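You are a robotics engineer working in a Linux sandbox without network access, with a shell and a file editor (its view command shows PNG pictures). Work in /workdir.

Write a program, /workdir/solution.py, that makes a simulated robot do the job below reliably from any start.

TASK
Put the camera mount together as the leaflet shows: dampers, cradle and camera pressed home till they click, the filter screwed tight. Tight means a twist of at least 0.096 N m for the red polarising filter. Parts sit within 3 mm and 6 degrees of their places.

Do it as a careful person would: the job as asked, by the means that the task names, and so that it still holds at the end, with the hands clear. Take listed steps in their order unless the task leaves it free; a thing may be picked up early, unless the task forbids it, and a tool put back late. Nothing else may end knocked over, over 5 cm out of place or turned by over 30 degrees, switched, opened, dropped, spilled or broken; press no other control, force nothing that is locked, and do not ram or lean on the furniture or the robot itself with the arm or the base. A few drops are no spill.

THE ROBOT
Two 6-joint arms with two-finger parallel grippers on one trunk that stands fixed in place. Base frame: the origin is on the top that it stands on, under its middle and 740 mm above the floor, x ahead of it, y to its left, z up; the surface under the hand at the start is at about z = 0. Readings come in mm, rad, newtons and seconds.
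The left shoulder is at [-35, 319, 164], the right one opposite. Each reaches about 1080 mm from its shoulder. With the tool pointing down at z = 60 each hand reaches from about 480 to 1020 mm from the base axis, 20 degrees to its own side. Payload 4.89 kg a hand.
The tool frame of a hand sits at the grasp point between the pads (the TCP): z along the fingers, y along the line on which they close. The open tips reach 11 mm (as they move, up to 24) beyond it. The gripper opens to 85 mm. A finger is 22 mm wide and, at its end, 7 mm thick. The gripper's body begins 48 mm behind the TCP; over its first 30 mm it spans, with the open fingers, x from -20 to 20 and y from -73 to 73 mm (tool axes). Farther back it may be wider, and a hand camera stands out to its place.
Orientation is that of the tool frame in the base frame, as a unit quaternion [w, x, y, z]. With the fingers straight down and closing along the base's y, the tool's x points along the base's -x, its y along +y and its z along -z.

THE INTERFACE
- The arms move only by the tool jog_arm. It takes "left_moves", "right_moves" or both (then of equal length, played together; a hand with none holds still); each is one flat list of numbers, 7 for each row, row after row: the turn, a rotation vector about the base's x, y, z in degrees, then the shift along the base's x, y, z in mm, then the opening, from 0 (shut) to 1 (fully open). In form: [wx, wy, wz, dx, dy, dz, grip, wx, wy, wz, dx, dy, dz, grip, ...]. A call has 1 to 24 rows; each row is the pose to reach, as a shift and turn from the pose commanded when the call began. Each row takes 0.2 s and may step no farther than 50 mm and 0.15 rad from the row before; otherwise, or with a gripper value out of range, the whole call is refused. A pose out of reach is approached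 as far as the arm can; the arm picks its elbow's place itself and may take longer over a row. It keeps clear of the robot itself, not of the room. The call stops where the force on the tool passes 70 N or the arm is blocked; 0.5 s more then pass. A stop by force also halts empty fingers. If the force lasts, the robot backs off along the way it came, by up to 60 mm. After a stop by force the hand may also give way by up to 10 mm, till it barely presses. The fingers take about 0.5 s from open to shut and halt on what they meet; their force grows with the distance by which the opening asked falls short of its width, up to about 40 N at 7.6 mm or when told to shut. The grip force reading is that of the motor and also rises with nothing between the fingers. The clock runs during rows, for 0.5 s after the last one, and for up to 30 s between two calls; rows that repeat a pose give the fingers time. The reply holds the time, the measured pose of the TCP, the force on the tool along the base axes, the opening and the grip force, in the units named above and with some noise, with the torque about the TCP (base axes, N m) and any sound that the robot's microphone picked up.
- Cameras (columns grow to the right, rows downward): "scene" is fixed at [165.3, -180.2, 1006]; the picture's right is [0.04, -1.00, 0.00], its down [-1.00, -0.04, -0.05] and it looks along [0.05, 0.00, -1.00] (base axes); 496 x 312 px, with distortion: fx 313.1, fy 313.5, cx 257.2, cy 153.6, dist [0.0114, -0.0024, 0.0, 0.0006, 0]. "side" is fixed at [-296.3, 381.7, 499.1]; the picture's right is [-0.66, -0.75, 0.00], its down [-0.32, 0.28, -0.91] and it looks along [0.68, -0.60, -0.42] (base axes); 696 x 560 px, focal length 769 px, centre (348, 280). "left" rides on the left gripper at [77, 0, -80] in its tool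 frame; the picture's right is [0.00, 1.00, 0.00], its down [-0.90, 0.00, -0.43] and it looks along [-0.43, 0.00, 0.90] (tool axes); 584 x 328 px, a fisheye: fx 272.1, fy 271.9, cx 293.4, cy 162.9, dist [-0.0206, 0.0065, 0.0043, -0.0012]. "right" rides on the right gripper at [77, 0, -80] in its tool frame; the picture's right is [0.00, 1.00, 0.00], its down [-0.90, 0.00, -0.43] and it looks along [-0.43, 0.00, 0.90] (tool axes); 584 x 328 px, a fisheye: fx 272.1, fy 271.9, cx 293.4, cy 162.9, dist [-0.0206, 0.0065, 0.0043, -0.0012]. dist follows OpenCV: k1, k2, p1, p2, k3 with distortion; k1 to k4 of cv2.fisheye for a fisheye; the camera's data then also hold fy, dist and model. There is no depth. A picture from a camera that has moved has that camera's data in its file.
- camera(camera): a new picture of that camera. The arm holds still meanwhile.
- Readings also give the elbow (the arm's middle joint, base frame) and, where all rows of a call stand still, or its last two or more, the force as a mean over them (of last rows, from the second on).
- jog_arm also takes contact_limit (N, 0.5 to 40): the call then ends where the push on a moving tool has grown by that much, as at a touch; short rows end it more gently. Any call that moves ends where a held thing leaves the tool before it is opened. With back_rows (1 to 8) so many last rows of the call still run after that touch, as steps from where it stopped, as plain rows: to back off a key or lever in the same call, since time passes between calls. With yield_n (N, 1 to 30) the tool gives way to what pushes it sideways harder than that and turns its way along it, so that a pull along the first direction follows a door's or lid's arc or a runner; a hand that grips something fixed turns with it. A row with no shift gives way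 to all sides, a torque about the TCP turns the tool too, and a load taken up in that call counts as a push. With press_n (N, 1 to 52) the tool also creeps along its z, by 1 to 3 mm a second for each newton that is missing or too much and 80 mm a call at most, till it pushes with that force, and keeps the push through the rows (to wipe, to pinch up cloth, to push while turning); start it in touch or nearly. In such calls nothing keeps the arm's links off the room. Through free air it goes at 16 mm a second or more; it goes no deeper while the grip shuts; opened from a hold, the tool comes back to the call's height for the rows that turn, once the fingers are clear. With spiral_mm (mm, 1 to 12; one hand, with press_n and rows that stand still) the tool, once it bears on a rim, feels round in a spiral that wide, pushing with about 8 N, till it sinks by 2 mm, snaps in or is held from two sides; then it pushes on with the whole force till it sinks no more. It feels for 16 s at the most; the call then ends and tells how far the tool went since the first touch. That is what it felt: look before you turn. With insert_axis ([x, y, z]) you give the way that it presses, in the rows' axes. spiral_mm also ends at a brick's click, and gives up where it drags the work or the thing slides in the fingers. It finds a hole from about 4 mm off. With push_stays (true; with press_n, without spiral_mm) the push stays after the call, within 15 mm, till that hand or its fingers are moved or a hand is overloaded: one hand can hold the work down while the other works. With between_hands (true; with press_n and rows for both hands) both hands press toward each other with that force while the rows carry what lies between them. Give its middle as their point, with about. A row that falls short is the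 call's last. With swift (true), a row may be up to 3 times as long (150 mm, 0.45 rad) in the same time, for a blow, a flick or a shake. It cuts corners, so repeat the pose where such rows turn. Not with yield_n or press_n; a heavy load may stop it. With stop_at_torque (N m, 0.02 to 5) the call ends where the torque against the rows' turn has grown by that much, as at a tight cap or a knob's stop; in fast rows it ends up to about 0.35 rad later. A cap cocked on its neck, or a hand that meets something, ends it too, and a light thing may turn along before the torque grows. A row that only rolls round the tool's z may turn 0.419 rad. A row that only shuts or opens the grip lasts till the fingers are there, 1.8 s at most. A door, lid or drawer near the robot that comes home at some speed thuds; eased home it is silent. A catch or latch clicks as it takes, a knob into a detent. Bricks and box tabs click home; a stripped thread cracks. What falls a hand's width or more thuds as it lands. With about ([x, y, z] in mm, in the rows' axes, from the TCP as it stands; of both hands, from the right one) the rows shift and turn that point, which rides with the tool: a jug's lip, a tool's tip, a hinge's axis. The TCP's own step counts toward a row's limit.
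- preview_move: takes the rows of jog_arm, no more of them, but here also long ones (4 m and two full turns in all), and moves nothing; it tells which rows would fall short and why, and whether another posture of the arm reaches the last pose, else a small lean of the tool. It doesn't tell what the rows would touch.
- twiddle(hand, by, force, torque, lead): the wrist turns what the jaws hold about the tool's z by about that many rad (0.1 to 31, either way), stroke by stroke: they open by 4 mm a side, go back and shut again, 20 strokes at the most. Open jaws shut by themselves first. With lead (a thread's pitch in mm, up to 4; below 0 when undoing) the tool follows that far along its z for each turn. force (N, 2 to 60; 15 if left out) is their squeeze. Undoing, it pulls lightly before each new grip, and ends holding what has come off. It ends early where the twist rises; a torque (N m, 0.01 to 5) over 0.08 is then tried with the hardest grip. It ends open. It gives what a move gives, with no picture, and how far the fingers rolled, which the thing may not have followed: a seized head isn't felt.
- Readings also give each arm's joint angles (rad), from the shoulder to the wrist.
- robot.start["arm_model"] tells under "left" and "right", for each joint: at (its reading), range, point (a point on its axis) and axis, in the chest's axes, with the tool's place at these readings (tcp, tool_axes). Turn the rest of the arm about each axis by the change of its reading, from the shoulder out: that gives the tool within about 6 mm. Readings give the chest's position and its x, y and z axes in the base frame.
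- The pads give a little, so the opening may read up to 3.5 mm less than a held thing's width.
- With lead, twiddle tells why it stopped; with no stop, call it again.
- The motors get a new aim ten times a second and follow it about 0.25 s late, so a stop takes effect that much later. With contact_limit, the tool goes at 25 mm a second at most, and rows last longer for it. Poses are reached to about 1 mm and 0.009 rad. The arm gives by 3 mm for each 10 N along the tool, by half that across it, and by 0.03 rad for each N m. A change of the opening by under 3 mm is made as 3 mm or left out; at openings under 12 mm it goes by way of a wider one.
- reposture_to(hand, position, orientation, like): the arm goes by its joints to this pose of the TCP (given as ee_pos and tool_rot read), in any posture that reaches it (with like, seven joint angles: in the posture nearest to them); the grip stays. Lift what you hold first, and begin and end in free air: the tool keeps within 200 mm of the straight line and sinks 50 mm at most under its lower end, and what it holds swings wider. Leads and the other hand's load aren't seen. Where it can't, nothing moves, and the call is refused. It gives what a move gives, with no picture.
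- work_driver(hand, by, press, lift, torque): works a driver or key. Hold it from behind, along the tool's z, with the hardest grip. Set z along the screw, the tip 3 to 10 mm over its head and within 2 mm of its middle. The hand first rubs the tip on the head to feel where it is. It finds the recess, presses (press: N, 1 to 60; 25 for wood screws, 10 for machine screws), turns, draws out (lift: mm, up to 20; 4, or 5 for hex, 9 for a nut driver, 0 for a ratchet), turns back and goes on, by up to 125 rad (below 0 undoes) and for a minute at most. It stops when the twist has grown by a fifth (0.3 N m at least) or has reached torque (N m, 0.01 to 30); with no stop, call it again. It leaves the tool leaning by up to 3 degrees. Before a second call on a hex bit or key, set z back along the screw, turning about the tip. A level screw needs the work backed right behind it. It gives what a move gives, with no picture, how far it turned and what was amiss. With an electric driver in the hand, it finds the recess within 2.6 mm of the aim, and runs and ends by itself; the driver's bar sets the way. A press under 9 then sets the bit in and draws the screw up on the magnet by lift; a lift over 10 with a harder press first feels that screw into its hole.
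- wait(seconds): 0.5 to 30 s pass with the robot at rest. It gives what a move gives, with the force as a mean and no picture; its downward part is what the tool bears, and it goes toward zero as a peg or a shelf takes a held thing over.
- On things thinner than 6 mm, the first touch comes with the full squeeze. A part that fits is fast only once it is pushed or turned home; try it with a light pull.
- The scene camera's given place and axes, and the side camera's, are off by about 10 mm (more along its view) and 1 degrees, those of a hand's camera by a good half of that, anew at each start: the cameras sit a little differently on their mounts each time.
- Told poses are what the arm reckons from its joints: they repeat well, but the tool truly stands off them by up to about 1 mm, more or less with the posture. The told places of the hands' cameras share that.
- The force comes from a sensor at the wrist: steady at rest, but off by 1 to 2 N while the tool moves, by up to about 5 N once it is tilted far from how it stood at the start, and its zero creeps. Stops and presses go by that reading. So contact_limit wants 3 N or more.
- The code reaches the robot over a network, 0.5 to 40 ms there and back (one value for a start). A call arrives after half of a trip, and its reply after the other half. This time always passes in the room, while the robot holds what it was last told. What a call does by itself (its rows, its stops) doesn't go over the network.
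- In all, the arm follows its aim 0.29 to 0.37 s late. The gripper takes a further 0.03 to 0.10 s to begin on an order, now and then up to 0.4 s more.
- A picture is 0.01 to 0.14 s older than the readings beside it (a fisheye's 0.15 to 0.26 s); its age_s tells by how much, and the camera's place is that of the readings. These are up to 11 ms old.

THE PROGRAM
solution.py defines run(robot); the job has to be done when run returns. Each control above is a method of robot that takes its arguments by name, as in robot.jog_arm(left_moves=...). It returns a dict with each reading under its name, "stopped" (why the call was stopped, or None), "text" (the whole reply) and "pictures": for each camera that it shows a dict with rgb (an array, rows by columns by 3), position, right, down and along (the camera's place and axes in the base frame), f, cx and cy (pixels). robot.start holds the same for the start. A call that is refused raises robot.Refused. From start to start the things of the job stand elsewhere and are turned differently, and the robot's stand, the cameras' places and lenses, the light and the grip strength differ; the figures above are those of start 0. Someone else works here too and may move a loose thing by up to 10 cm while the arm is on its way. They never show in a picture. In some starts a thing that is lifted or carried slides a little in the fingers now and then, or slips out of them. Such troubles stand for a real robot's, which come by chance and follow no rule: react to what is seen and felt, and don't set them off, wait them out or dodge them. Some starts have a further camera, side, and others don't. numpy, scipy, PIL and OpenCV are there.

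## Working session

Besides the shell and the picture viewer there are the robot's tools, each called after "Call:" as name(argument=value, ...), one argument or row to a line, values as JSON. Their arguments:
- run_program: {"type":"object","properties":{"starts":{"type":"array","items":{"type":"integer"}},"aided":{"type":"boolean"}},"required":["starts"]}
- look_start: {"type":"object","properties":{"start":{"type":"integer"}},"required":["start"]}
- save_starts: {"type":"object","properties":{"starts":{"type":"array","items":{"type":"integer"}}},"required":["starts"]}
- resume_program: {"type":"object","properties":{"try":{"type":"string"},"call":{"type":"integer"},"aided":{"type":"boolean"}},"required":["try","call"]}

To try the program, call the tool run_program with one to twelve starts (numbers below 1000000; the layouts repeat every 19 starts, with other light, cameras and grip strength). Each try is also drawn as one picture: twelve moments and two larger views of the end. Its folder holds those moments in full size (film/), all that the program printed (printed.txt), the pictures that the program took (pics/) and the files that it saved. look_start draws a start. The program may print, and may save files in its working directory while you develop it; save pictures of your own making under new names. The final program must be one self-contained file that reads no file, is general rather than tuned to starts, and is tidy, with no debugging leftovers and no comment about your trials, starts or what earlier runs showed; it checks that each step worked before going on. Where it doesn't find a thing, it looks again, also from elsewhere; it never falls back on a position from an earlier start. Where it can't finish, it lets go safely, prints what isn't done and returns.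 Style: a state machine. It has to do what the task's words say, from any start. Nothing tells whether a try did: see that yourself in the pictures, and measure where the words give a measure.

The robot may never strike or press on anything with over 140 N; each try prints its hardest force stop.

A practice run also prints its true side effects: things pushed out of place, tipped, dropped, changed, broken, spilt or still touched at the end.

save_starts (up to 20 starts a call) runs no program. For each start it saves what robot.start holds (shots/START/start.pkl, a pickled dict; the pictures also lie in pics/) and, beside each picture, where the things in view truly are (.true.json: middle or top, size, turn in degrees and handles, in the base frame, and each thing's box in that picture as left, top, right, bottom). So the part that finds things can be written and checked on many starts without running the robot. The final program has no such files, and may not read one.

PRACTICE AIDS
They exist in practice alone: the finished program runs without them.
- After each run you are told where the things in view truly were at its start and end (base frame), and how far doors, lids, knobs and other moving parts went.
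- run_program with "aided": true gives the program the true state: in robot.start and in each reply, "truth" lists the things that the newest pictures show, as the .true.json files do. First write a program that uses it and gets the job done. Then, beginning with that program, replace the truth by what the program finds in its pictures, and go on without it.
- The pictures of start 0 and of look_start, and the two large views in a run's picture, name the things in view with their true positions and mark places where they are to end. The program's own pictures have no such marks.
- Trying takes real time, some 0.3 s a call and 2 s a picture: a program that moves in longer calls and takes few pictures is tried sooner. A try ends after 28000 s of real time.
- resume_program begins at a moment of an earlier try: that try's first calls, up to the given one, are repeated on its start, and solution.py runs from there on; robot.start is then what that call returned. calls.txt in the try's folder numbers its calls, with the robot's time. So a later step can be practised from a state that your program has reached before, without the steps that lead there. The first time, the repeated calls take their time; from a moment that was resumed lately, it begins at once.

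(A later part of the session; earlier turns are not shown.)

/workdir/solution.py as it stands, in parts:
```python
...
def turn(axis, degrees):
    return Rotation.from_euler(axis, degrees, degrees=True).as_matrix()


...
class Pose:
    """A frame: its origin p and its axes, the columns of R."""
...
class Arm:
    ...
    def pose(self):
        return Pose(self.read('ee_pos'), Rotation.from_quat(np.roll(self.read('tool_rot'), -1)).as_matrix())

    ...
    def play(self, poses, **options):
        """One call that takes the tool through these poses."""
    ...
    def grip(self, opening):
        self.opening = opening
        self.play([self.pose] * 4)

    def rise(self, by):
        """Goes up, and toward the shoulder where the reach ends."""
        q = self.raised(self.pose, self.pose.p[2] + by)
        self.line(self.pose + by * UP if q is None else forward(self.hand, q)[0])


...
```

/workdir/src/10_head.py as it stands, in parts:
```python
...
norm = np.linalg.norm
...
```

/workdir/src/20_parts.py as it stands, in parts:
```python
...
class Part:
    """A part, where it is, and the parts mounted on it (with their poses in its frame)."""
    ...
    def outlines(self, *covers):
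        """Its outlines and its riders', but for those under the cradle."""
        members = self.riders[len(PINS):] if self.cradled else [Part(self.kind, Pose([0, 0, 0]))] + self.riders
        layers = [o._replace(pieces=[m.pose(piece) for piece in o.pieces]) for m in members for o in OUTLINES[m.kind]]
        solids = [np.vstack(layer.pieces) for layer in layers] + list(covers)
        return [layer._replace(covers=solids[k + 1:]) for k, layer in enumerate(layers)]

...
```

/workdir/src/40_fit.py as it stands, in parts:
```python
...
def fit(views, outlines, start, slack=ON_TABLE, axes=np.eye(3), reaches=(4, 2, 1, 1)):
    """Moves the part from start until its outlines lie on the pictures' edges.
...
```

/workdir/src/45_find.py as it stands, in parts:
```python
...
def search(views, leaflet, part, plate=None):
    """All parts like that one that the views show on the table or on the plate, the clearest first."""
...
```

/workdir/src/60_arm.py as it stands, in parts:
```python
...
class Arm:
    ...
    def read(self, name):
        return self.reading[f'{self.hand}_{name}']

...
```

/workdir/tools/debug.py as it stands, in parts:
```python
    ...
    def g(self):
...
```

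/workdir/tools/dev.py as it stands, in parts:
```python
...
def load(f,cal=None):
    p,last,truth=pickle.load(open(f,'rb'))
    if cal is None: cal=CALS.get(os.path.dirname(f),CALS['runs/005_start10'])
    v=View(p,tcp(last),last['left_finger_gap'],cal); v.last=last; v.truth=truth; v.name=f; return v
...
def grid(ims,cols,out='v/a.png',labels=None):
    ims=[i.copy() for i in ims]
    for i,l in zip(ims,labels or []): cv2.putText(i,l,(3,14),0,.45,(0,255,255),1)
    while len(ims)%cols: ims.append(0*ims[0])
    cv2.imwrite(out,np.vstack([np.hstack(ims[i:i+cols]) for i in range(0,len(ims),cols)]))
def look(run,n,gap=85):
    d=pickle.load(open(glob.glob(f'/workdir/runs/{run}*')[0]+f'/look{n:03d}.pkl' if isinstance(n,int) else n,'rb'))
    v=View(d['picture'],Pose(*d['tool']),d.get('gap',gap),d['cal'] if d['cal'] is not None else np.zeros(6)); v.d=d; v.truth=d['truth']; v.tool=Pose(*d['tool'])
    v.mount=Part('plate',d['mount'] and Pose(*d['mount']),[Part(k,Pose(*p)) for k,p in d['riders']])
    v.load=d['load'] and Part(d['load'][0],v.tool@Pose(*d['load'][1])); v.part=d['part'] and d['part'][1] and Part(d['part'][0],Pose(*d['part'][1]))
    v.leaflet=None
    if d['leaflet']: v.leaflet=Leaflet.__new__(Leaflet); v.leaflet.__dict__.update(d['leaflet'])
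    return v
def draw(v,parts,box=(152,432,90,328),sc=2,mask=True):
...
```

Call:
run_program(
  starts=[0,1,3,4,5,6,7,8,9,11],
  aided=true,
)

```text
start 0: the program ran to its end; ended at 447 s after 259 calls; force stops 0; side effects: none; picture: runs/018_start0/film.png
truly, at the start (base frame, mm): mount plate middle [251.0, -387.0, 8.0], turned -174.0 degrees; blue rubber damper middle [438.0, 35.0, 8.0], turned 82.0 degrees; blue rubber damper middle [411.0, -29.0, 8.0], turned 68.0 degrees; blue rubber damper middle [434.0, -301.0, 8.0], turned -149.0 degrees; blue rubber damper middle [203.0, 89.0, 8.0], turned 166.0 degrees; orange camera cradle middle [200.0, -185.0, 7.0], turned 169.0 degrees; white survey camera middle [371.0, -215.0, 23.0], turned -87.0 degrees; red polarising filter middle [384.0, -111.0, 6.0], turned -37.0 degrees; camera mount leaflet middle [632.0, -170.0, 133.0], turned -90.0 degrees; scrap tray middle [368.0, 150.0, 12.0], turned 0.0 degrees
truly, at the end (base frame, mm): mount plate middle [250.0, -310.0, 8.0], turned 156.0 degrees; blue rubber damper middle [438.0, 35.0, 8.0], turned 82.0 degrees; blue rubber damper middle [410.0, -30.0, 13.0], turned 49.0 degrees; blue rubber damper middle [216.0, -316.0, 22.0], turned -66.0 degrees; blue rubber damper middle [203.0, 89.0, 8.0], turned 166.0 degrees; orange camera cradle middle [200.0, -185.0, 7.0], turned 169.0 degrees; white survey camera middle [371.0, -215.0, 23.0], turned -87.0 degrees; red polarising filter middle [384.0, -111.0, 6.0], turned -37.0 degrees; scrap tray middle [368.0, 150.0, 12.0], turned 0.0 degrees; camera mount leaflet middle [632.0, -170.0, 133.0], turned -90.0 degrees; yellow spinner cone middle [338.0, 350.0, 116.0], turned -90.0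 degrees; knurled propeller nut middle [338.0, 350.0, 96.0], turned -90.0 degrees; new propeller middle [338.0, 350.0, 76.0], turned -90.0 degrees; thruster leaflet middle [632.0, 350.0, 133.0], turned -90.0 degrees
Trouble: the damper slipped out of the fingers
Trouble: the damper slipped out of the fingers
Trouble: the damper slipped out of the fingers
Trouble: there is no clear way to the seat of the damper
Not done: mounting a damper, mounting a damper, mounting a damper, mounting a damper, mounting a cradle, mounting a camera, mounting a filter

start 1: the program ran to its end; ended at 611 s after 360 calls; force stops 0; side effects: none; picture: runs/018_start1/film.png
truly, at the start (base frame, mm): mount plate middle [341.0, -248.0, 8.0], turned -54.0 degrees; blue rubber damper middle [362.0, -354.0, 8.0], turned 122.0 degrees; blue rubber damper middle [136.0, -222.0, 8.0], turned -32.0 degrees; blue rubber damper middle [314.0, -139.0, 8.0], turned -80.0 degrees; blue rubber damper middle [255.0, -13.0, 8.0], turned -157.0 degrees; orange camera cradle middle [428.0, -75.0, 7.0], turned 168.0 degrees; white survey camera middle [230.0, -161.0, 23.0], turned 8.0 degrees; red polarising filter middle [477.0, -359.0, 6.0], turned 145.0 degrees; camera mount leaflet middle [624.0, -154.0, 133.0], turned -89.0 degrees; scrap tray middle [368.0, 150.0, 12.0], turned 0.0 degrees
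truly, at the end (base frame, mm): mount plate middle [341.0, -249.0, 8.0], turned -51.0 degrees; blue rubber damper middle [351.0, -294.0, 22.0], turned -59.0 degrees; blue rubber damper middle [331.0, -204.0, 22.0], turned 113.0 degrees; blue rubber damper middle [299.0, -230.0, 22.0], turned -37.0 degrees; blue rubber damper middle [383.0, -267.0, 22.0], turned -79.0 degrees; orange camera cradle middle [341.0, -249.0, 34.0], turned 129.0 degrees; white survey camera middle [341.0, -249.0, 53.0], turned -51.0 degrees; red polarising filter middle [341.0, -249.0, 78.0], turned 147.0 degrees; camera mount leaflet middle [624.0, -154.0, 133.0], turned -89.0 degrees; scrap tray middle [368.0, 150.0, 12.0], turned 0.0 degrees
The camera mount is put together.

start 3: the program ran to its end; ended at 686 s after 406 calls; force stops 0; side effects: none; picture: runs/018_start3/film.png
truly, at the start (base frame, mm): mount plate middle [226.0, -191.0, 8.0], turned 123.0 degrees; blue rubber damper middle [325.0, -219.0, 8.0], turned -91.0 degrees; blue rubber damper middle [202.0, -64.0, 8.0], turned -62.0 degrees; blue rubber damper middle [104.0, -38.0, 8.0], turned 153.0 degrees; blue rubber damper middle [380.0, 0.0, 8.0], turned -25.0 degrees; orange camera cradle middle [359.0, -103.0, 7.0], turned -164.0 degrees; white survey camera middle [255.0, -385.0, 23.0], turned 39.0 degrees; red polarising filter middle [385.0, -268.0, 6.0], turned 168.0 degrees; camera mount leaflet middle [631.0, -136.0, 133.0], turned -91.0 degrees; scrap tray middle [368.0, 150.0, 12.0], turned 0.0 degrees; yellow spinner cone middle [338.0, 350.0, 116.0], turned -90.0 degrees; knurled propeller nut middle [338.0, 350.0, 96.0], turned -90.0 degrees; blue clamp washer middle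 [338.0, 350.0, 85.0], turned -90.0 degrees; new propeller middle [338.0, 350.0, 76.0], turned -90.0 degrees; thruster leaflet middle [632.0, 350.0, 133.0], turned -90.0 degrees
truly, at the end (base frame, mm): mount plate middle [227.0, -192.0, 8.0], turned 133.0 degrees; blue rubber damper middle [184.0, -176.0, 22.0], turned 130.0 degrees; blue rubber damper middle [215.0, -148.0, 22.0], turned 79.0 degrees; blue rubber damper middle [271.0, -208.0, 22.0], turned -56.0 degrees; blue rubber damper middle [240.0, -236.0, 22.0], turned -9.0 degrees; orange camera cradle middle [227.0, -192.0, 34.0], turned 133.0 degrees; white survey camera middle [227.0, -192.0, 53.0], turned 133.0 degrees; red polarising filter middle [227.0, -192.0, 78.0], turned -166.0 degrees; camera mount leaflet middle [631.0, -136.0, 133.0], turned -91.0 degrees; scrap tray middle [368.0, 150.0, 12.0], turned 0.0 degrees
Trouble: the camera is not between the fingers
The camera mount is put together.

start 4: the program ran to its end; ended at 613 s after 362 calls; force stops 0; side effects: none; picture: runs/018_start4/film.png
truly, at the start (base frame, mm): mount plate middle [289.0, -324.0, 8.0], turned -167.0 degrees; blue rubber damper middle [190.0, -95.0, 8.0], turned 9.0 degrees; blue rubber damper middle [390.0, -283.0, 8.0], turned -178.0 degrees; blue rubber damper middle [472.0, -192.0, 8.0], turned -90.0 degrees; blue rubber damper middle [362.0, -62.0, 8.0], turned -33.0 degrees; orange camera cradle middle [407.0, 29.0, 7.0], turned -26.0 degrees; white survey camera middle [366.0, -139.0, 23.0], turned 155.0 degrees; red polarising filter middle [356.0, -232.0, 6.0], turned -142.0 degrees; camera mount leaflet middle [607.0, -155.0, 133.0], turned -89.0 degrees;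 scrap tray middle [368.0, 150.0, 12.0], turned 0.0 degrees; yellow spinner cone middle [338.0, 350.0, 116.0], turned -90.0 degrees; knurled propeller nut middle [338.0, 350.0, 96.0], turned -90.0 degrees; blue clamp washer middle [338.0, 350.0, 85.0], turned -90.0 degrees; new propeller middle [338.0, 350.0, 76.0], turned -90.0 degrees; thruster leaflet middle [632.0, 350.0, 133.0], turned -90.0 degrees
truly, at the end (base frame, mm): mount plate middle [290.0, -313.0, 8.0], turned 134.0 degrees; blue rubber damper middle [246.0, -299.0, 22.0], turned -171.0 degrees; blue rubber damper middle [333.0, -328.0, 22.0], turned -101.0 degrees; blue rubber damper middle [303.0, -357.0, 22.0], turned -92.0 degrees; blue rubber damper middle [276.0, -269.0, 22.0], turned 113.0 degrees; orange camera cradle middle [290.0, -313.0, 34.0], turned -46.0 degrees; white survey camera middle [290.0, -313.0, 53.0], turned 134.0 degrees; red polarising filter middle [290.0, -313.0, 78.0], turned -132.0 degrees; camera mount leaflet middle [607.0, -155.0, 133.0], turned -89.0 degrees; scrap tray middle [368.0, 150.0, 12.0], turned 0.0 degrees
The camera mount is put together.

start 5: the program ran to its end; ended at 618 s after 365 calls; force stops 0; side effects: none; picture: runs/018_start5/film.png
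truly, at the start (base frame, mm): mount plate middle [209.0, -298.0, 8.0], turned -25.0 degrees; blue rubber damper middle [395.0, -265.0, 8.0], turned -122.0 degrees; blue rubber damper middle [394.0, -120.0, 8.0], turned 44.0 degrees; blue rubber damper middle [251.0, -179.0, 8.0], turned -135.0 degrees; blue rubber damper middle [467.0, -88.0, 8.0], turned 18.0 degrees; orange camera cradle middle [322.0, -45.0, 7.0], turned 161.0 degrees; white survey camera middle [474.0, -245.0, 23.0], turned -78.0 degrees; red polarising filter middle [315.0, -264.0, 6.0], turned 167.0 degrees; camera mount leaflet middle [628.0, -173.0, 133.0], turned -90.0 degrees; scrap tray middle [368.0, 150.0, 12.0], turned 0.0 degrees; yellow spinner cone middle [338.0, 350.0, 116.0], turned -90.0 degrees
truly, at the end (base frame, mm): mount plate middle [213.0, -296.0, 8.0], turned 14.0 degrees; blue rubber damper middle [168.0, -285.0, 22.0], turned 42.0 degrees; blue rubber damper middle [248.0, -266.0, 22.0], turned 85.0 degrees; blue rubber damper middle [178.0, -326.0, 22.0], turned 149.0 degrees; blue rubber damper middle [258.0, -307.0, 22.0], turned 39.0 degrees; orange camera cradle middle [213.0, -296.0, 34.0], turned -166.0 degrees; white survey camera middle [213.0, -296.0, 53.0], turned -166.0 degrees; red polarising filter middle [213.0, -296.0, 78.0], turned -112.0 degrees; camera mount leaflet middle [628.0, -173.0, 133.0], turned -90.0 degrees; scrap tray middle [368.0, 150.0, 12.0], turned 0.0 degrees
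The camera mount is put together.

start 6: the program ran to its end; ended at 759 s after 442 calls; force stops 0; side effects: none; picture: runs/018_start6/film.png
truly, at the start (base frame, mm): mount plate middle [255.0, -205.0, 8.0], turned -46.0 degrees; blue rubber damper middle [364.0, -269.0, 8.0], turned 80.0 degrees; blue rubber damper middle [267.0, -41.0, 8.0], turned -116.0 degrees; blue rubber damper middle [173.0, -47.0, 8.0], turned 155.0 degrees; blue rubber damper middle [298.0, -100.0, 8.0], turned 103.0 degrees; orange camera cradle middle [75.0, -214.0, 7.0], turned -133.0 degrees; white survey camera middle [275.0, -436.0, 23.0], turned 24.0 degrees; red polarising filter middle [282.0, -336.0, 6.0], turned 128.0 degrees; camera mount leaflet middle [526.0, -220.0, 133.0], turned -90.0 degrees
truly, at the end (base frame, mm): mount plate middle [264.0, -206.0, 8.0], turned -48.0 degrees; blue rubber damper middle [253.0, -162.0, 22.0], turned -167.0 degrees; blue rubber damper middle [276.0, -251.0, 22.0], turned -100.0 degrees; blue rubber damper middle [307.0, -223.0, 22.0], turned -66.0 degrees; blue rubber damper middle [221.0, -190.0, 22.0], turned 163.0 degrees; orange camera cradle middle [264.0, -206.0, 34.0], turned -48.0 degrees; white survey camera middle [264.0, -206.0, 53.0], turned 132.0 degrees; red polarising filter middle [264.0, -206.0, 78.0], turned 142.0 degrees; camera mount leaflet middle [526.0, -220.0, 133.0], turned -90.0 degrees; scrap tray middle [268.0, 150.0, 12.0], turned 0.0 degrees
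Trouble: the damper slipped out of the fingers
Trouble: the camera slipped out of the fingers
The camera mount is put together.

start 7: the program ran to its end; ended at 632 s after 363 calls; force stops 0; side effects: none; picture: runs/018_start7/film.png
truly, at the start (base frame, mm): mount plate middle [181.0, -79.0, 8.0], turned -59.0 degrees; blue rubber damper middle [418.0, -251.0, 8.0], turned 138.0 degrees; blue rubber damper middle [270.0, -256.0, 8.0], turned -155.0 degrees; blue rubber damper middle [353.0, -364.0, 8.0], turned -173.0 degrees; blue rubber damper middle [452.0, -199.0, 8.0], turned -153.0 degrees; orange camera cradle middle [401.0, -2.0, 7.0], turned 60.0 degrees; white survey camera middle [344.0, -272.0, 23.0], turned -118.0 degrees; red polarising filter middle [328.0, -110.0, 6.0], turned 60.0 degrees; camera mount leaflet middle [632.0, -170.0, 133.0], turned -90.0 degrees; scrap tray middle [368.0, 150.0, 12.0], turned 0.0 degrees; ring binder middle [40.0, -730.0, 450.0], turned -180.0 degrees
truly, at the end (base frame, mm): mount plate middle [184.0, -82.0, 8.0], turned -53.0 degrees; blue rubber damper middle [191.0, -127.0, 22.0], turned 10.0 degrees; blue rubber damper middle [142.0, -61.0, 22.0], turned -160.0 degrees; blue rubber damper middle [225.0, -102.0, 22.0], turned 108.0 degrees; blue rubber damper middle [176.0, -36.0, 22.0], turned 53.0 degrees; orange camera cradle middle [184.0, -82.0, 34.0], turned 127.0 degrees; white survey camera middle [184.0, -82.0, 53.0], turned -53.0 degrees; red polarising filter middle [184.0, -82.0, 78.0], turned 82.0 degrees; camera mount leaflet middle [632.0, -170.0, 133.0], turned -90.0 degrees; scrap tray middle [368.0, 150.0, 12.0], turned 0.0 degrees
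The camera mount is put together.

start 8: the program ran to its end; ended at 704 s after 428 calls; force stops 0; side effects: none; picture: runs/018_start8/film.png
truly, at the start (base frame, mm): mount plate middle [173.0, -101.0, 8.0], turned 62.0 degrees; blue rubber damper middle [424.0, -182.0, 8.0], turned 55.0 degrees; blue rubber damper middle [369.0, -78.0, 8.0], turned -94.0 degrees; blue rubber damper middle [399.0, -307.0, 8.0], turned -138.0 degrees; blue rubber damper middle [215.0, 39.0, 8.0], turned -49.0 degrees; orange camera cradle middle [347.0, 3.0, 7.0], turned 35.0 degrees; white survey camera middle [160.0, -244.0, 23.0], turned 29.0 degrees; red polarising filter middle [379.0, -415.0, 6.0], turned 51.0 degrees; camera mount leaflet middle [617.0, -144.0, 133.0], turned -87.0 degrees; scrap tray middle [368.0, 150.0, 12.0], turned 0.0 degrees; thruster leaflet middle [632.0, 350.0, 133.0], turned -90.0 degrees; new propeller middle [338.0, 350.0, 76.0], turned -90.0 degrees
truly, at the end (base frame, mm): mount plate middle [173.0, -110.0, 8.0], turned 94.0 degrees; blue rubber damper middle [197.0, -149.0, 22.0], turned -21.0 degrees; blue rubber damper middle [191.0, -67.0, 22.0], turned 167.0 degrees; blue rubber damper middle [155.0, -152.0, 22.0], turned -46.0 degrees; blue rubber damper middle [149.0, -70.0, 22.0], turned 144.0 degrees; orange camera cradle middle [173.0, -110.0, 34.0], turned 95.0 degrees; white survey camera middle [173.0, -110.0, 53.0], turned 95.0 degrees; red polarising filter middle [173.0, -110.0, 78.0], turned 85.0 degrees; camera mount leaflet middle [617.0, -144.0, 133.0], turned -87.0 degrees; scrap tray middle [368.0, 150.0, 12.0], turned 0.0 degrees
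Trouble: the damper does not sit in the fingers as it should
The camera mount is put together.

start 9: the program ran to its end; ended at 606 s after 352 calls; force stops 0; side effects: none; picture: runs/018_start9/film.png
truly, at the start (base frame, mm): mount plate middle [351.0, -2.0, 8.0], turned -95.0 degrees; blue rubber damper middle [285.0, -243.0, 8.0], turned 180.0 degrees; blue rubber damper middle [335.0, -104.0, 8.0], turned 108.0 degrees; blue rubber damper middle [229.0, -219.0, 8.0], turned -114.0 degrees; blue rubber damper middle [256.0, -155.0, 8.0], turned 135.0 degrees; orange camera cradle middle [190.0, -51.0, 7.0], turned -177.0 degrees; white survey camera middle [305.0, -362.0, 23.0], turned 45.0 degrees; red polarising filter middle [202.0, -159.0, 6.0], turned 7.0 degrees; camera mount leaflet middle [532.0, -170.0, 133.0], turned -90.0 degrees; scrap tray middle [268.0, 150.0, 12.0], turned 0.0 degrees; thruster leaflet middle [532.0, 350.0, 133.0], turned -90.0 degrees
truly, at the end (base frame, mm): mount plate middle [350.0, 1.0, 8.0], turned -91.0 degrees; blue rubber damper middle [371.0, -40.0, 22.0], turned 25.0 degrees; blue rubber damper middle [329.0, 42.0, 22.0], turned 164.0 degrees; blue rubber damper middle [329.0, -40.0, 22.0], turned -122.0 degrees; blue rubber damper middle [371.0, 42.0, 22.0], turned 43.0 degrees; orange camera cradle middle [350.0, 1.0, 34.0], turned -91.0 degrees; white survey camera middle [350.0, 1.0, 53.0], turned 90.0 degrees; red polarising filter middle [350.0, 1.0, 78.0], turned 100.0 degrees; camera mount leaflet middle [532.0, -170.0, 133.0], turned -90.0 degrees; scrap tray middle [268.0, 150.0, 12.0], turned 0.0 degrees
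The camera mount is put together.

start 11: the program ran to its end; ended at 671 s after 383 calls; force stops 0; side effects: none; picture: runs/018_start11/film.png
truly, at the start (base frame, mm): mount plate middle [238.0, -170.0, 8.0], turned -90.0 degrees; blue rubber damper middle [134.0, -145.0, 8.0], turned -142.0 degrees; blue rubber damper middle [172.0, 20.0, 8.0], turned -171.0 degrees; blue rubber damper middle [100.0, -205.0, 8.0], turned -57.0 degrees; blue rubber damper middle [243.0, -302.0, 8.0], turned 96.0 degrees; orange camera cradle middle [358.0, 14.0, 7.0], turned 106.0 degrees; white survey camera middle [343.0, -162.0, 23.0], turned 141.0 degrees; red polarising filter middle [337.0, -389.0, 6.0], turned -151.0 degrees; camera mount leaflet middle [525.0, -142.0, 133.0], turned -92.0 degrees; scrap tray middle [268.0, 150.0, 12.0], turned 0.0 degrees; thruster leaflet middle [532.0, 350.0, 133.0], turned -90.0 degrees
truly, at the end (base frame, mm): mount plate middle [237.0, -174.0, 8.0], turned -84.0 degrees; blue rubber damper middle [212.0, -135.0, 22.0], turned 55.0 degrees; blue rubber damper middle [254.0, -131.0, 22.0], turned 35.0 degrees; blue rubber damper middle [221.0, -217.0, 22.0], turned -173.0 degrees; blue rubber damper middle [263.0, -213.0, 22.0], turned 44.0 degrees; orange camera cradle middle [237.0, -174.0, 34.0], turned 96.0 degrees; white survey camera middle [237.0, -174.0, 53.0], turned 96.0 degrees; red polarising filter middle [237.0, -174.0, 78.0], turned -102.0 degrees; camera mount leaflet middle [525.0, -142.0, 133.0], turned -92.0 degrees; scrap tray middle [268.0, 150.0, 12.0], turned 0.0 degrees
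The camera mount is put together.
```

```bash
cd /workdir && cat > tools/trouble.sh <<'E'
#!/bin/bash
# usage: trouble.sh run [lines before]
for d in runs/$1*; do if grep -q '!!' $d/log.txt; then echo "== $d"; grep -v ' look [lr]' $d/log.txt | grep -B${2:-2} '!!' | grep -v '^--' | sed 's/stopped in row [0-9]* ([a-z]* hand): //' | cut -c1-190; fi; done
E
chmod +x tools/trouble.sh; tools/trouble.sh 018 2; cat > tools/stats.py <<'E'
import re,glob,sys,collections,numpy as np
S=collections.defaultdict(list)
for d in sorted(glob.glob(f'runs/{sys.argv[1]}*')):
    L=open(d+'/log.txt').read().split('\n'); st=''; sc=[]; g=[]
    for l in L:
        if l and l[0]!=' ': st=' '.join(l.split()[:2])
        m=re.search(r'fit (\S+) .* d (\[.*?\]) w (\[.*?\]) score (\S+) shown',l)
        if m: S[st+' '+m[1].split('/')[0]].append((float(m[4]),d.split('t')[-1],eval(m[2]),eval(m[3])))
        m=re.search(r"'press_n': (\d+), 'stop_at_torque': (\S+)\} (\[.*?\]) (\S+) aim.*Mz (\S+) gap",l)
        if m: sc.append(f"{'S' if float(m[2])>.12 else ''}{'!' if 'stopped' in l else ''}{m[5]}")
        m=re.search(r'turned (\d+)',l)
        if m: t=m[1]
        m=re.search(r'gap \S+ (\d\d\.\d)',l)
        if m: g.append(float(m[1]))
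    print(d[9:],'grip',round(np.median(g)) if g else '', 'turned',t if sc else '',' '.join(sc), 'presses',sum(l.startswith('press') for l in L),'snaps',sum('snap' in l for l in L), 'takes',sum(l.startswith('take') for l in L))
if len(sys.argv)>2:
  for k,v in sorted(S.items()):
    v.sort(); D=np.array([x[2] for x in v]); W=np.array([x[3] for x in v]); print(k,len(v),'low',[(x[0],x[1]) for x in v[:3]],'med',v[len(v)//2][0],'maxd',abs(D).max(0),abs(W).max(0))
E
python tools/stats.py 018 1
```

```text
== runs/018_start0
align damper t127.7 cpu7
   #79 t130.8 l {} [306.6, -304.7, 54.4] 167 aim [296.1, -306.8, 54.7] F [0.7, 0.4, 0.7] Mz 0.0 gap 0.0 29.1 ['the held thing left the tool']
  !! Trouble('the damper slipped out of the fingers')
align damper t228.2 cpu15
   #137 t230.8 l {} [295.2, -312.7, 54.5] 95 aim [218.6, -312.4, 54.6] F [0.4, -0.4, 0.1] Mz 0.01 gap 0.0 29.2 ['the held thing left the tool']
  !! Trouble('the damper slipped out of the fingers')
   grasp left mount 0 0
align damper t332.1 cpu22
  !! Trouble('the damper slipped out of the fingers')
   grasp left mount 0 0
align damper t432.0 cpu30
  !! Trouble('there is no clear way to the seat of the damper')
== runs/018_start3
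   #237 t390.9 l {'contact_limit': 5} [257.1, -382.7, 57.8] 39 aim [257.4, -382.7, 38.4] F [-0.5, 0.1, -0.3] Mz 0.03 gap 64.4 0.5 ['TOUCH']
      fit take/light [256.2, -385.5, 0.0] d [1.8, -0.4, 0.0] w [0.0, 0.0, -0.9] score 0.19 shown 1.00
  !! Trouble('the camera is not between the fingers')
== runs/018_start6
align damper t259.6 cpu10
   #149 t261.6 l {} [228.7, -138.3, 79.5] 123 aim [299.3, -220.7, 53.6] F [-0.2, -0.2, 0.0] Mz -0.01 gap 0.0 22.9 ['the held thing left the tool']
  !! Trouble('the damper slipped out of the fingers')
   grasp left move -10 -10
set_down camera t481.0 cpu22
  !! Trouble('the camera slipped out of the fingers')
== runs/018_start8
align damper t222.1 cpu9
      fit load_pose/blue [190.1, -68.6, 27.2] d [-0.3, -0.2, 0.0] w [0.0, 0.0, -0.0] score 0.32 shown 0.55
  !! Trouble('the damper does not sit in the fingers as it should')
start0 grip 40 turned   presses 0 snaps 0 takes 9
start1 grip 36 turned 1069 0.04 0.04 0.04 0.03 0.04 !-0.07 S!-0.09 presses 6 snaps 6 takes 12
start11 grip 35 turned 1067 0.02 0.03 0.02 0.03 0.02 !-0.08 S!-0.09 presses 6 snaps 6 takes 13
start3 grip 43 turned 1067 0.02 0.01 0.01 0.04 0.01 !-0.01 S!-0.11 presses 6 snaps 6 takes 13
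start4 grip 28 turned 1065 0.02 0.02 0.03 0.02 0.01 !-0.1 S!-0.08 presses 6 snaps 6 takes 12
start5 grip 35 turned 1067 0.03 0.03 0.02 0.03 0.01 !-0.04 S!-0.08 presses 6 snaps 6 takes 12
start6 grip 31 turned 1095 0.01 0.04 0.04 0.03 0.02 0.03 !-0.06 S!-0.11 presses 6 snaps 6 takes 13
start7 grip 39 turned 1063 0.03 0.04 0.03 0.03 0.05 !-0.06 S!-0.05 presses 6 snaps 6 takes 12
start8 grip 34 turned 1058 0.0 0.0 0.0 0.02 0.02 !-0.09 S!-0.06 presses 8 snaps 6 takes 13
start9 grip 32 turned 1067 0.03 0.04 0.01 0.02 0.01 !-0.07 S!-0.06 presses 6 snaps 6 takes 11
align camera load_pose 9 low [(0.47, '11'), (0.49, '4'), (0.52, '7')] med 0.54 maxd [2.  1.  2.6] [0.  1.8 0.6]
align camera track_mount 9 low [(0.88, '6'), (0.88, '9'), (0.89, '4')] med 0.92 maxd [0.9 0.8 0. ] [0.  0.  0.2]
align cradle load_pose 9 low [(0.82, '1'), (0.87, '8'), (0.88, '3')] med 0.89 maxd [0.8 0.8 0.9] [0.  0.5 0.3]
align cradle track_mount 9 low [(0.6, '4'), (0.61, '7'), (0.64, '5')] med 0.75 maxd [0.6 0.7 0. ] [0.  0.  0.4]
align damper load_pose 39 low [(0.32, '8'), (0.63, '8'), (0.67, '9')] med 0.77 maxd [2.4 1.4 0.3] [0.  0.2 0. ]
align damper track_mount 38 low [(0.45, '4'), (0.56, '5'), (0.57, '5')] med 0.69 maxd [2.1 1.2 0. ] [0.  0.  1.6]
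align filter load_pose 9 low [(0.65, '7'), (0.67, '3'), (0.68, '9')] med 0.7 maxd [1.2 0.9 0.8] [0.  0.5 0. ]
align filter track_mount 9 low [(0.74, '5'), (0.76, '1'), (0.76, '9')] med 0.77 maxd [1.  0.6 0. ] [0.  0.  0.3]
inspect camera inspect 9 low [(0.55, '4'), (0.55, '5'), (0.56, '7')] med 0.58 maxd [0.4 0.6 0. ] [0.  0.  1.1]
inspect camera spot 9 low [(0.63, '6'), (0.67, '4'), (0.69, '1')] med 0.72 maxd [0.6 1.3 0. ] [0.  0.  0.5]
inspect cradle inspect 9 low [(0.78, '4'), (0.84, '6'), (0.84, '7')] med 0.88 maxd [0. 0. 0.] [0. 0. 0.]
inspect cradle spot 9 low [(0.78, '4'), (0.84, '6'), (0.84, '7')] med 0.88 maxd [0.5 0.8 0. ] [0.  0.  0.3]
inspect damper inspect 36 low [(0.84, '11'), (0.87, '11'), (0.87, '11')] med 0.94 maxd [1.  0.8 0. ] [ 0.   0.  15.1]
inspect damper spot 36 low [(0.6, '4'), (0.63, '8'), (0.65, '4')] med 0.82 maxd [0.9 1.3 0. ] [0.  0.  1.6]
inspect filter inspect 9 low [(0.65, '1'), (0.68, '7'), (0.71, '5')] med 0.72 maxd [0.5 0.7 0. ] [0.  0.  7.9]
inspect filter spot 9 low [(0.66, '8'), (0.68, '4'), (0.68, '5')] med 0.72 maxd [0.7 0.5 0. ] [0.  0.  4.3]
regrip filter track_mount 55 low [(0.59, '11'), (0.59, '8'), (0.61, '8')] med 0.75 maxd [2.8 1.3 0. ] [0.  0.  6.2]
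seek camera spot 2 low [(0.83, '6'), (0.89, '3')] med 0.89 maxd [0.6 0.7 0. ] [0.  0.  0.3]
seek damper spot 5 low [(0.58, '0'), (0.59, '0'), (0.6, '0')] med 0.6 maxd [1.2 0.8 0. ] [0.  0.  0.7]
seek t45.1 spot 2 low [(0.74, '4'), (0.76, '8')] med 0.76 maxd [0.8 0.6 0. ] [0.  0.  0.3]
seek t45.3 spot 1 low [(0.68, '7')] med 0.68 maxd [0.8 0.3 0. ] [0.  0.  0.7]
seek t45.6 spot 1 low [(0.74, '9')] med 0.74 maxd [0.7 0.2 0. ] [0. 0. 0.]
seek t45.7 spot 1 low [(0.57, '0')] med 0.57 maxd [0.8 1.9 0. ] [0.  0.  0.5]
seek t46.0 spot 2 low [(0.68, '5'), (0.85, '6')] med 0.85 maxd [1.2 0.2 0. ] [0.  0.  0.9]
seek t46.8 spot 1 low [(0.82, '11')] med 0.82 maxd [0.1 0.6 0. ] [0.  0.  0.1]
seek t47.8 spot 1 low [(0.66, '1')] med 0.66 maxd [1.4 0.4 0. ] [0.  0.  0.8]
seek t48.6 spot 1 low [(0.76, '3')] med 0.76 maxd [0.9 0.9 0. ] [0.  0.  0.3]
set_down plate spot 4 low [(0.54, '0'), (0.56, '4'), (0.57, '8')] med 0.57 maxd [1.  0.8 0. ] [0.  0.  0.3]
take camera spot 12 low [(0.55, '3'), (0.57, '3'), (0.57, '8')] med 0.62 maxd [1.4 1.7 0. ] [0.  0.  5.7]
take camera take 12 low [(0.19, '3'), (0.35, '8'), (0.38, '3')] med 0.41 maxd [1.8 0.4 0. ] [0.  0.  1.3]
take cradle spot 10 low [(0.0, '1'), (0.89, '1'), (0.89, '4')] med 0.9 maxd [0.7 1.3 0. ] [0.  0.  0.2]
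take cradle take 9 low [(0.73, '6'), (0.73, '7'), (0.74, '4')] med 0.81 maxd [0.5 0.4 0. ] [0.  0.  0.1]
take damper spot 87 low [(0.0, '1'), (0.0, '7'), (0.33, '1')] med 0.92 maxd [8.  3.6 0. ] [ 0.   0.  26.9]
take damper take 86 low [(0.48, '1'), (0.63, '1'), (0.67, '6')] med 0.87 maxd [1.1 1.4 0. ] [ 0.   0.  11.9]
take filter spot 9 low [(0.81, '4'), (0.83, '11'), (0.84, '1')] med 0.85 maxd [1.1 0.9 0. ] [0.  0.  7.3]
take filter take 9 low [(0.72, '5'), (0.73, '7'), (0.74, '4')] med 0.77 maxd [0.4 0.4 0. ] [ 0.   0.  14.5]
take plate spot 4 low [(0.64, '0'), (0.64, '4'), (0.67, '8')] med 0.67 maxd [1.1 1.  0. ] [0.  0.  0.6]
take plate take 4 low [(0.5, '0'), (0.52, '4'), (0.63, '8')] med 0.63 maxd [1.8 1.3 0. ] [0. 0. 1.]
```

```bash
cd /workdir && cat > /tmp/a.py <<'E'
import glob,pickle
for d in sorted(glob.glob('runs/018*'))[1:]:
    out=[]
    for f in sorted(glob.glob(d+'/look*.pkl'))[-9:]:
        x=pickle.load(open(f,'rb')); T={t['name'].split()[-1]:t for t in x['truth']}
        if 'filter' in T and 'camera' in T and x['state'] in('align','regrip','inspect') and (x['part'][0]=='filter'):
            if not out: r0=T['filter']['yaw']-T['camera']['yaw']; c0=T['camera']['yaw']
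            out.append('%.0f(%.0f z%.1f)'%((r0-(T['filter']['yaw']-T['camera']['yaw'])+90)%360-90,(T['camera']['yaw']-c0+180)%360-180,T['filter']['centre'][2]))
    print(d[9:],*out)
E
python /tmp/a.py; tail -22 runs/018_start3/log.txt | cut -c1-250; grep -A12 'take camera' runs/018_start3/log.txt | cut -c1-200 | grep -v fit | head -24
```

```text
start1 0(0 z91.0) 179(-1 z80.0) -1(-1 z80.0) 179(-1 z79.0) -1(-1 z79.0) 179(-1 z79.0) -8(2 z78.0) -5(3 z78.0)
start11 0(0 z92.0) 180(0 z80.0) 0(0 z80.0) 180(0 z79.0) 0(0 z79.0) 180(0 z79.0) -8(5 z78.0) -4(5 z78.0)
start3 0(0 z92.0) 180(0 z80.0) 0(0 z80.0) 180(0 z79.0) -1(0 z79.0) 179(0 z79.0) -8(6 z78.0) 1(10 z78.0)
start4 0(0 z92.0) 180(0 z80.0) -1(0 z80.0) 178(-1 z79.0) -2(-1 z79.0) 178(-1 z79.0) -12(3 z78.0) -5(3 z78.0)
start5 0(0 z93.0) 180(0 z80.0) -1(0 z80.0) 179(0 z79.0) 1(2 z79.0) 181(2 z79.0) -6(8 z78.0) -3(8 z78.0)
start6 0(0 z91.0) 176(-2 z80.0) -17(-2 z80.0) 160(-5 z79.0) -23(-8 z79.0) 157(-8 z79.0) -25(-10 z78.0) -5(-5 z78.0) -2(-3 z78.0)
start7 0(0 z92.0) 180(0 z80.0) 1(0 z80.0) 181(0 z79.0) 1(0 z79.0) 181(0 z79.0) -11(4 z78.0) -6(4 z78.0)
start8 0(0 z91.0) 193(-1 z80.0) 12(-1 z80.0) 191(-2 z79.0) 11(-2 z79.0) 191(-2 z78.0) -7(2 z78.0) 0(3 z78.0)
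start9 0(0 z92.0) 180(0 z80.0) -1(0 z80.0) 179(0 z79.0) -2(0 z79.0) 177(-1 z79.0) -10(4 z78.0) -4(4 z78.0)
screw filter t626.7 cpu22
   #375 t632.0 l {'press_n': 10, 'stop_at_torque': 0.1} [226.2, -191.8, 98.5] -42 aim [225.9, -192.2, 98.9] F [-2.6, 0.8, 7.8] Mz 0.01 gap 34.9 42.8 
   turned 900
regrip filter t632.0 cpu22
   #380 look l [226.0, -192.0, 99.0] 138 0
      fit track_mount/orange [226.5, -191.1, 0.0] d [0.0, 0.4, 0.0] w [0.0, 0.0, -0.0] score 0.74 shown 1.00
   #385 t648.3 l {} [226.0, -191.8, 98.9] 138 aim [226.3, -191.7, 98.6] F [0.1, 0.0, 0.1] Mz -0.01 gap 34.9 42.6 
screw filter t648.3 cpu23
   #386 t654.1 l {'press_n': 10, 'stop_at_torque': 0.1} [227.5, -190.8, 98.7] -29 aim [226.0, -191.8, 98.9] F [1.6, -0.1, -0.7] Mz -0.01 gap 34.9 42.3 ['stopped in row 23 (left hand): the torque grew by the amount asked']
   turned 1067
regrip filter t654.1 cpu23
   #392 look l [226.0, -192.0, 98.0] 138 0
      fit track_mount/orange [227.7, -190.2, 0.0] d [1.2, 0.9, 0.0] w [0.0, 0.0, 5.7] score 0.69 shown 1.00
   #397 t671.2 l {} [227.4, -191.2, 98.3] 138 aim [227.5, -191.0, 98.0] F [0.9, 0.4, -0.1] Mz 0.04 gap 32.5 42.6 
screw filter t671.2 cpu23
   #398 t674.0 l {'press_n': 12, 'stop_at_torque': 0.18} [227.4, -191.4, 98.1] 127 aim [227.4, -191.2, 98.3] F [0.5, -0.7, 0.5] Mz -0.11 gap 32.5 43.1 ['stopped in row 8 (left hand): the torque grew by the amount asked']
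inspect filter t677.2 cpu23
   #404 look l [229.0, -192.0, 84.0] 127 0
      fit spot/orange [228.2, -190.7, 0.0] d [0.5, -0.5, 0.0] w [0.0, 0.0, 4.3] score 0.79 shown 1.00
      fit inspect/red [228.0, -190.7, 72.5] d [-0.2, 0.0, 0.0] w [0.0, 0.0, 1.5] score 0.77 shown 1.00
choose filter t681.3 cpu23
finish filter t681.3 cpu23
take camera t377.4 cpu12
   #233 look l [265.0, -376.0, 87.0] 40 15
   #237 t390.9 l {'contact_limit': 5} [257.1, -382.7, 57.8] 39 aim [257.4, -382.7, 38.4] F [-0.5, 0.1, -0.3] Mz 0.03 gap 64.4 0.5 ['stopped in row 8 (left hand): TOUCH']
   #238 look l [257.0, -383.0, 58.0] 39 10
  !! Trouble('the camera is not between the fingers')
recover camera t390.9 cpu13
survey camera t394.7 cpu13
   #245 look l [295.0, -170.0, 328.0] -180 -20
   #248 look l [333.0, -92.0, 321.0] 110 0
   #251 look l [290.0, -182.0, 318.0] 20 -20
   #255 look l [334.0, -216.0, 316.0] -110 -5
--
take camera t440.9 cpu18
   #271 look l [218.0, -353.0, 86.0] 40 15
   #275 t454.5 l {'contact_limit': 5} [213.7, -358.9, 39.1] 39 aim [213.6, -358.7, 39.3] F [-0.4, 0.7, 0.2] Mz 0.03 gap 64.4 0.0 
   #276 look l [214.0, -359.0, 39.0] 39 20
   #277 t456.4 l {} [213.7, -358.8, 39.5] 39 aim [213.7, -358.9, 39.1] F [-0.1, 0.7, 0.6] Mz 0.02 gap 40.0 42.3 
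   grasp left move 20 20
set_down camera t457.9 cpu19
   #281 t464.7 l {'contact_limit': 3.5} [217.7, -312.8, 40.0] -21 aim [217.0, -312.6, 34.5] F [0.0, 0.1, 0.5] Mz 0.04 gap 40.0 42.9 ['stopped in row 12 (left hand): TOUCH']
choose camera t468.5 cpu19
take camera t468.5 cpu19
   #288 look l [204.0, -308.0, 88.0] -21 0
   #292 t482.4 l {'contact_limit': 5} [210.4, -310.7, 37.2] -21 aim [210.4, -310.7, 36.8] F [0.6, -0.1, -0.7] Mz 0.0 gap 63.9 0.1 
```

```bash
cd /workdir && cp solution.py /tmp/sol_keep.py; grep -n "0.18}" runs/018_start4/log.txt | cut -c1-120; cat src/[0-6]*.py > solution.py; cat >> solution.py <<'E'
def run(robot):
    a=Arm(robot,'left'); a.opening=0
    def rel():
        T={t['name'].split()[-1]:t for t in robot.camera(camera='left')['truth']}
        return round((T['camera']['yaw']-T['filter']['yaw'])%360,1), T['camera']['yaw']
    a.grip(55); print(rel()); a.grip(0)
    a.play([a.pose]*6,press_n=14,push_stays=True); m0=a.read('moment')[2]; p0=a.pose; out=[]
    for k in range(1,9):
        g=Pose(a.pose.p,turn('z',-1.5*k)@p0.R)
        a.play([g]*4,press_n=14,push_stays=True)
        out.append((round((p0.yaw-a.side+180)%360-180,1),round(a.read('moment')[2]-m0,2),rel()[0]))
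        if out[-1][1]>.3: break
    print(m0,*out)
    a.grip(55); a.rise(40)
E
```

```text
243:   #354 t600.5 l {'press_n': 12, 'stop_at_torque': 0.18} [288.6, -312.9, 98.8] 116 aim [288.1, -312.5, 100.3] F [0.4
```

Call:
resume_program(
  try="runs/018_start4",
  call=354,
  aided=true,
)

```text
start 4: the program ran to its end; ended at 617 s after 16 calls; force stops 0; side effects: none; picture: runs/019_start4/film.png
truly, at the start (base frame, mm): mount plate middle [289.0, -324.0, 8.0], turned -167.0 degrees; blue rubber damper middle [190.0, -95.0, 8.0], turned 9.0 degrees; blue rubber damper middle [390.0, -283.0, 8.0], turned -178.0 degrees; blue rubber damper middle [472.0, -192.0, 8.0], turned -90.0 degrees; blue rubber damper middle [362.0, -62.0, 8.0], turned -33.0 degrees; orange camera cradle middle [407.0, 29.0, 7.0], turned -26.0 degrees; white survey camera middle [366.0, -139.0, 23.0], turned 155.0 degrees; red polarising filter middle [356.0, -232.0, 6.0], turned -142.0 degrees; camera mount leaflet middle [607.0, -155.0, 133.0], turned -89.0 degrees; scrap tray middle [368.0, 150.0, 12.0], turned 0.0 degrees; yellow spinner cone middle [338.0, 350.0, 116.0], turned -90.0 degrees; knurled propeller nut middle [338.0, 350.0, 96.0], turned -90.0 degrees; blue clamp washer middle [338.0, 350.0, 85.0], turned -90.0 degrees; new propeller middle [338.0, 350.0, 76.0], turned -90.0 degrees; thruster leaflet middle [632.0, 350.0, 133.0], turned -90.0 degrees
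truly, at the end (base frame, mm): mount plate middle [290.0, -314.0, 8.0], turned 133.0 degrees; blue rubber damper middle [247.0, -298.0, 22.0], turned -172.0 degrees; blue rubber damper middle [334.0, -329.0, 22.0], turned -102.0 degrees; blue rubber damper middle [303.0, -358.0, 22.0], turned -93.0 degrees; blue rubber damper middle [278.0, -269.0, 22.0], turned 112.0 degrees; orange camera cradle middle [290.0, -314.0, 34.0], turned -47.0 degrees; white survey camera middle [290.0, -314.0, 53.0], turned 133.0 degrees; red polarising filter middle [290.0, -314.0, 78.0], turned -137.0 degrees; camera mount leaflet middle [607.0, -155.0, 133.0], turned -89.0 degrees
(266.0, 134.0)
0.0 (np.float64(1.1), 0.17, 266.0) (np.float64(2.9), 0.16, 267.0) (np.float64(4.6), 0.16, 269.0) (np.float64(5.9), 0.19, 270.0) (np.float64(7.2), 0.35, 271.0)
```

```bash
cd /workdir && cp /tmp/sol_keep.py solution.py; sed -n '/^align damper t19/,/^survey/p' runs/018_start8/log.txt | cut -c1-200 | head -30; grep '   cal' runs/018_start{0,6}/log.txt | sed 's/cal \[[^]]*\]//' | cut -c1-200; grep -B12 "camera slipped" runs/018_start6/log.txt | cut -c1-200; grep -n 'look l' runs/018_start0/log.txt | tail -12 | tr '\n' ' ' | cut -c1-700
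```

```text
runs/018_start0/log.txt:    pla(252,-386) dam(201,90)L dam(438,36)L dam(412,-26)L dam(431,-300)L cra(200,-183) cam(371,-214) fil(384,-110)
runs/018_start0/log.txt:    pla(251,-309) dam(438,36)L dam(201,90)L dam(330,-299)L dam(412,-26)L cra(200,-183) cam(371,-214) fil(384,-110)
runs/018_start0/log.txt:    pla(251,-309) dam(438,36)L dam(201,90)L dam(338,-305)L dam(412,-26)L cra(200,-183) cam(371,-214) fil(384,-110)
runs/018_start0/log.txt:    pla(251,-309) dam(438,36)L dam(201,90)L dam(216,-314) dam(412,-26)L cra(200,-183) cam(371,-214) fil(384,-110)
runs/018_start6/log.txt:    pla(255,-205) dam(170,-46)L dam(297,-97)L dam(265,-43)L dam(364,-267)L cra(73,-214) cam(274,-436) fil(281,-336)
runs/018_start6/log.txt:    pla(256,-206) dam(198,-100) dam(222,-12)L cra(73,-214) cam(274,-436) fil(282,-336)
runs/018_start6/log.txt:    pla(256,-207) cam(210,-310) fil(281,-337)
      fit spot/orange [256.3, -207.2, 0.0] d [0.5, -0.8, 0.0] w [0.0, 0.0, 0.2] score 0.84 shown 1.00
      fit inspect/orange [256.3, -207.2, 27.0] d [0.0, -0.0, 0.0] w [0.0, 0.0, -0.0] score 0.84 shown 1.00
choose cradle t463.7 cpu21
take camera t463.7 cpu21
   #279 look l [296.0, -427.0, 84.0] -156 -15
      fit spot/light [275.2, -436.5, 0.0] d [0.7, -0.2, 0.0] w [0.0, 0.0, 0.2] score 0.79 shown 1.00
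   #283 t477.9 l {'contact_limit': 5} [278.2, -435.1, 38.3] -156 aim [278.6, -434.9, 38.4] F [0.5, -0.1, 0.0] Mz 0.03 gap 64.0 0.1 
   #284 look l [278.0, -435.0, 38.0] -156 -10
      fit take/light [275.4, -436.6, 0.0] d [0.2, -0.1, 0.0] w [0.0, 0.0, 0.8] score 0.45 shown 1.00
   #285 t479.7 l {} [278.3, -435.2, 38.7] -156 aim [278.2, -435.1, 38.3] F [0.3, 0.7, 2.0] Mz 0.02 gap 40.0 31.1 
   grasp left move -10 -10
set_down camera t481.0 cpu22
  !! Trouble('the camera slipped out of the fingers')
123:   #202 look l [295.0, -170.0, 328.0] 180 -20 124:   #205 look l [332.0, -92.0, 322.0] 110 0 125:   #208 look l [290.0, -182.0, 317.0] 20 -20 126:   #212 look l [334.0, -216.0, 316.0] -110 -5 127:   #215 look l [296.0, -170.0, 205.0] 180 28 128:   #218 look l [375.0, -157.0, 174.0] 140 0 129:   #221 look l [300.0, -330.0, 220.0] 110 -5 131:   #224 look l [251.0, -311.0, 84.0] 110 0 136:   #228 look l [415.0, -21.0, 77.0] -112 0 139:   #233 look l [409.0, -32.0, 27.0] -112 20 147:   #244 look l [417.0, -25.0, 79.0] -165 0 150:   #249 look l [412.0, -22.0, 28.0] -175 0 
```

```bash
cd /workdir && grep -B22 -A2 'does not sit' runs/018_start8/log.txt | cut -c1-200; grep -A8 'camera slipped' runs/018_start6/calls.txt; sed -n '285,292p' runs/018_start6/calls.txt | tr '\n' ';'; sed -n '/^seek damper t29/,/^take/p' runs/018_start6/log.txt | head -20 | cut -c1-150
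```

```text
   #112 look l [372.0, -100.0, 80.0] 105 0
      fit spot/blue [369.9, -95.8, 0.0] d [0.2, -1.4, 0.0] w [0.0, 0.0, -9.4] score 0.91 shown 1.00
   #116 t185.5 l {'contact_limit': 5} [369.8, -95.5, 28.7] 108 aim [369.9, -95.8, 28.0] F [0.8, -0.5, 1.0] Mz -0.01 gap 36.0 0.0 
   #117 look l [370.0, -96.0, 29.0] 108 0
      fit take/blue [370.0, -95.8, 0.0] d [0.1, 0.0, 0.0] w [0.0, 0.0, 11.9] score 0.84 shown 1.00
   #118 t187.2 l {} [369.8, -95.5, 28.7] 108 aim [369.8, -95.5, 28.7] F [0.9, -0.5, 1.0] Mz 0.0 gap 16.8 34.0 
   grasp left mount 0 0
align damper t188.4 cpu9
   #122 look l [189.0, -67.0, 55.0] -117 0
      fit load_pose/blue [189.0, -66.9, 26.6] d [0.4, 0.3, 0.1] w [-0.0, 0.0, 0.0] score 0.70 shown 0.56
      fit track_mount/light [169.3, -109.2, 0.9] d [-0.9, -0.6, 0.0] w [0.0, 0.0, -1.6] score 0.60 shown 0.82
press damper t200.5 cpu9
   #128 t205.7 l {'contact_limit': 25} [189.8, -68.7, 36.1] -119 aim [189.7, -68.2, 27.8] F [-1.3, 1.0, 20.5] Mz 0.03 gap 16.8 34.1 
align damper t207.1 cpu9
   #132 look l [190.0, -68.0, 56.0] -119 0
      fit load_pose/blue [190.6, -66.1, 26.5] d [-2.4, 0.5, 0.3] w [-0.0, -0.2, -0.0] score 0.63 shown 0.61
      fit track_mount/light [169.4, -109.5, 0.9] d [0.1, -0.3, 0.0] w [0.0, 0.0, -0.0] score 0.62 shown 0.83
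press damper t215.5 cpu9
   #138 t220.7 l {'contact_limit': 25} [188.7, -70.9, 35.9] -119 aim [188.8, -71.4, 28.2] F [1.1, -0.6, 1.8] Mz -0.01 gap 16.4 34.2 ['stopped in row 23 (left hand): TOUCH']
align damper t222.1 cpu9
   #142 look l [189.0, -71.0, 56.0] -119 0
      fit load_pose/blue [190.1, -68.6, 27.2] d [-0.3, -0.2, 0.0] w [0.0, 0.0, -0.0] score 0.32 shown 0.55
  !! Trouble('the damper does not sit in the fingers as it should')
recover damper t224.3 cpu9
set_down damper t226.0 cpu9
285 479.7 s jog_arm;286 481.0 s jog_arm;287 485.9 s jog_arm;288 487.9 s jog_arm;289 490.1 s jog_arm;290 492.2 s jog_arm;291 493.9 s jog_arm;292 498.0 s jog_arm;
```

```bash
cd /workdir && cat > tools/slides.py <<'E'
import glob,pickle,sys,numpy as np
for d in sorted(glob.glob(f'runs/{sys.argv[1]}*')):
    out=[]; prev=None
    for f in sorted(glob.glob(d+'/look*.pkl')):
        x=pickle.load(open(f,'rb')); p,R=x['tool']
        if not x['part'] or not x['truth']: continue
        T=[t for t in x['truth'] if t['name'].endswith(x['part'][0])]
        if not T: continue
        t=min(T,key=lambda t:np.linalg.norm(np.array(t['centre'])-p)); c=R.T@(np.array(t['centre'])-p)
        if x['state']=='take': prev=c
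        if x['state']=='align' and prev is not None:
            dd=c-prev
            if abs(dd[0])>1.6 or abs(dd[2])>1.6 or t['tilt']>1.5: out.append(f"{f[-7:-4]} {x['part'][0][:3]} {dd.round(1)} tilt {t['tilt']}")
    print(d[5:],*out,sep=' | ')
E
python tools/slides.py 01[78]; cat > /tmp/a.py <<'E'
exec(open('tools/dev.py').read())
ims=[]
for n in (122,132,142):
    v=look('018_start8',n); print(v.mount.pose.R[2].round(3),[(t['centre'],t['yaw'],t['tilt']) for t in v.truth if 'plate' in t['name']])
    f=fit([v],v.mount.outlines(),v.mount.pose); ims.append(draw(v,[Part('plate',f.pose,v.mount.riders),v.load],box=(170,430,0,270),sc=2))
grid(ims,3)
E
python /tmp/a.py
```

```text
017_start0 | 210 dam [-0.2  1.4 -2.1] tilt 0
017_start1 | 061 dam [-0.3 -2.3 -0.2] tilt 2 | 240 cra [-0.5  0.2  5.8] tilt 0
017_start2
017_start3 | 105 dam [ 0.4  1.2 -1.7] tilt 1 | 152 dam [ 0.3  0.7 -1. ] tilt 2
017_start4 | 124 dam [ 1.7  0.6 -0.1] tilt 0
017_start5
018_start0
018_start1
018_start11
018_start3 | 325 fil [-0.9  0.7  0.4] tilt 2
018_start4
018_start5 | 080 dam [0.8 0.4 0.2] tilt 2
018_start6
018_start7
018_start8 | 132 dam [-0.1  0.5 -2.2] tilt 6 | 142 dam [ 0.2  0.5 -3.5] tilt 21
018_start9 | 192 dam [ 0.1 -0.2 -1.1] tilt 2
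[0. 0. 1.] [([170.0, -108.0, 8.0], 92.0, 0)]
[0. 0. 1.] [([170.0, -109.0, 8.0], 92.0, 0)]
[0. 0. 1.] [([170.0, -109.0, 8.0], 92.0, 0)]
```

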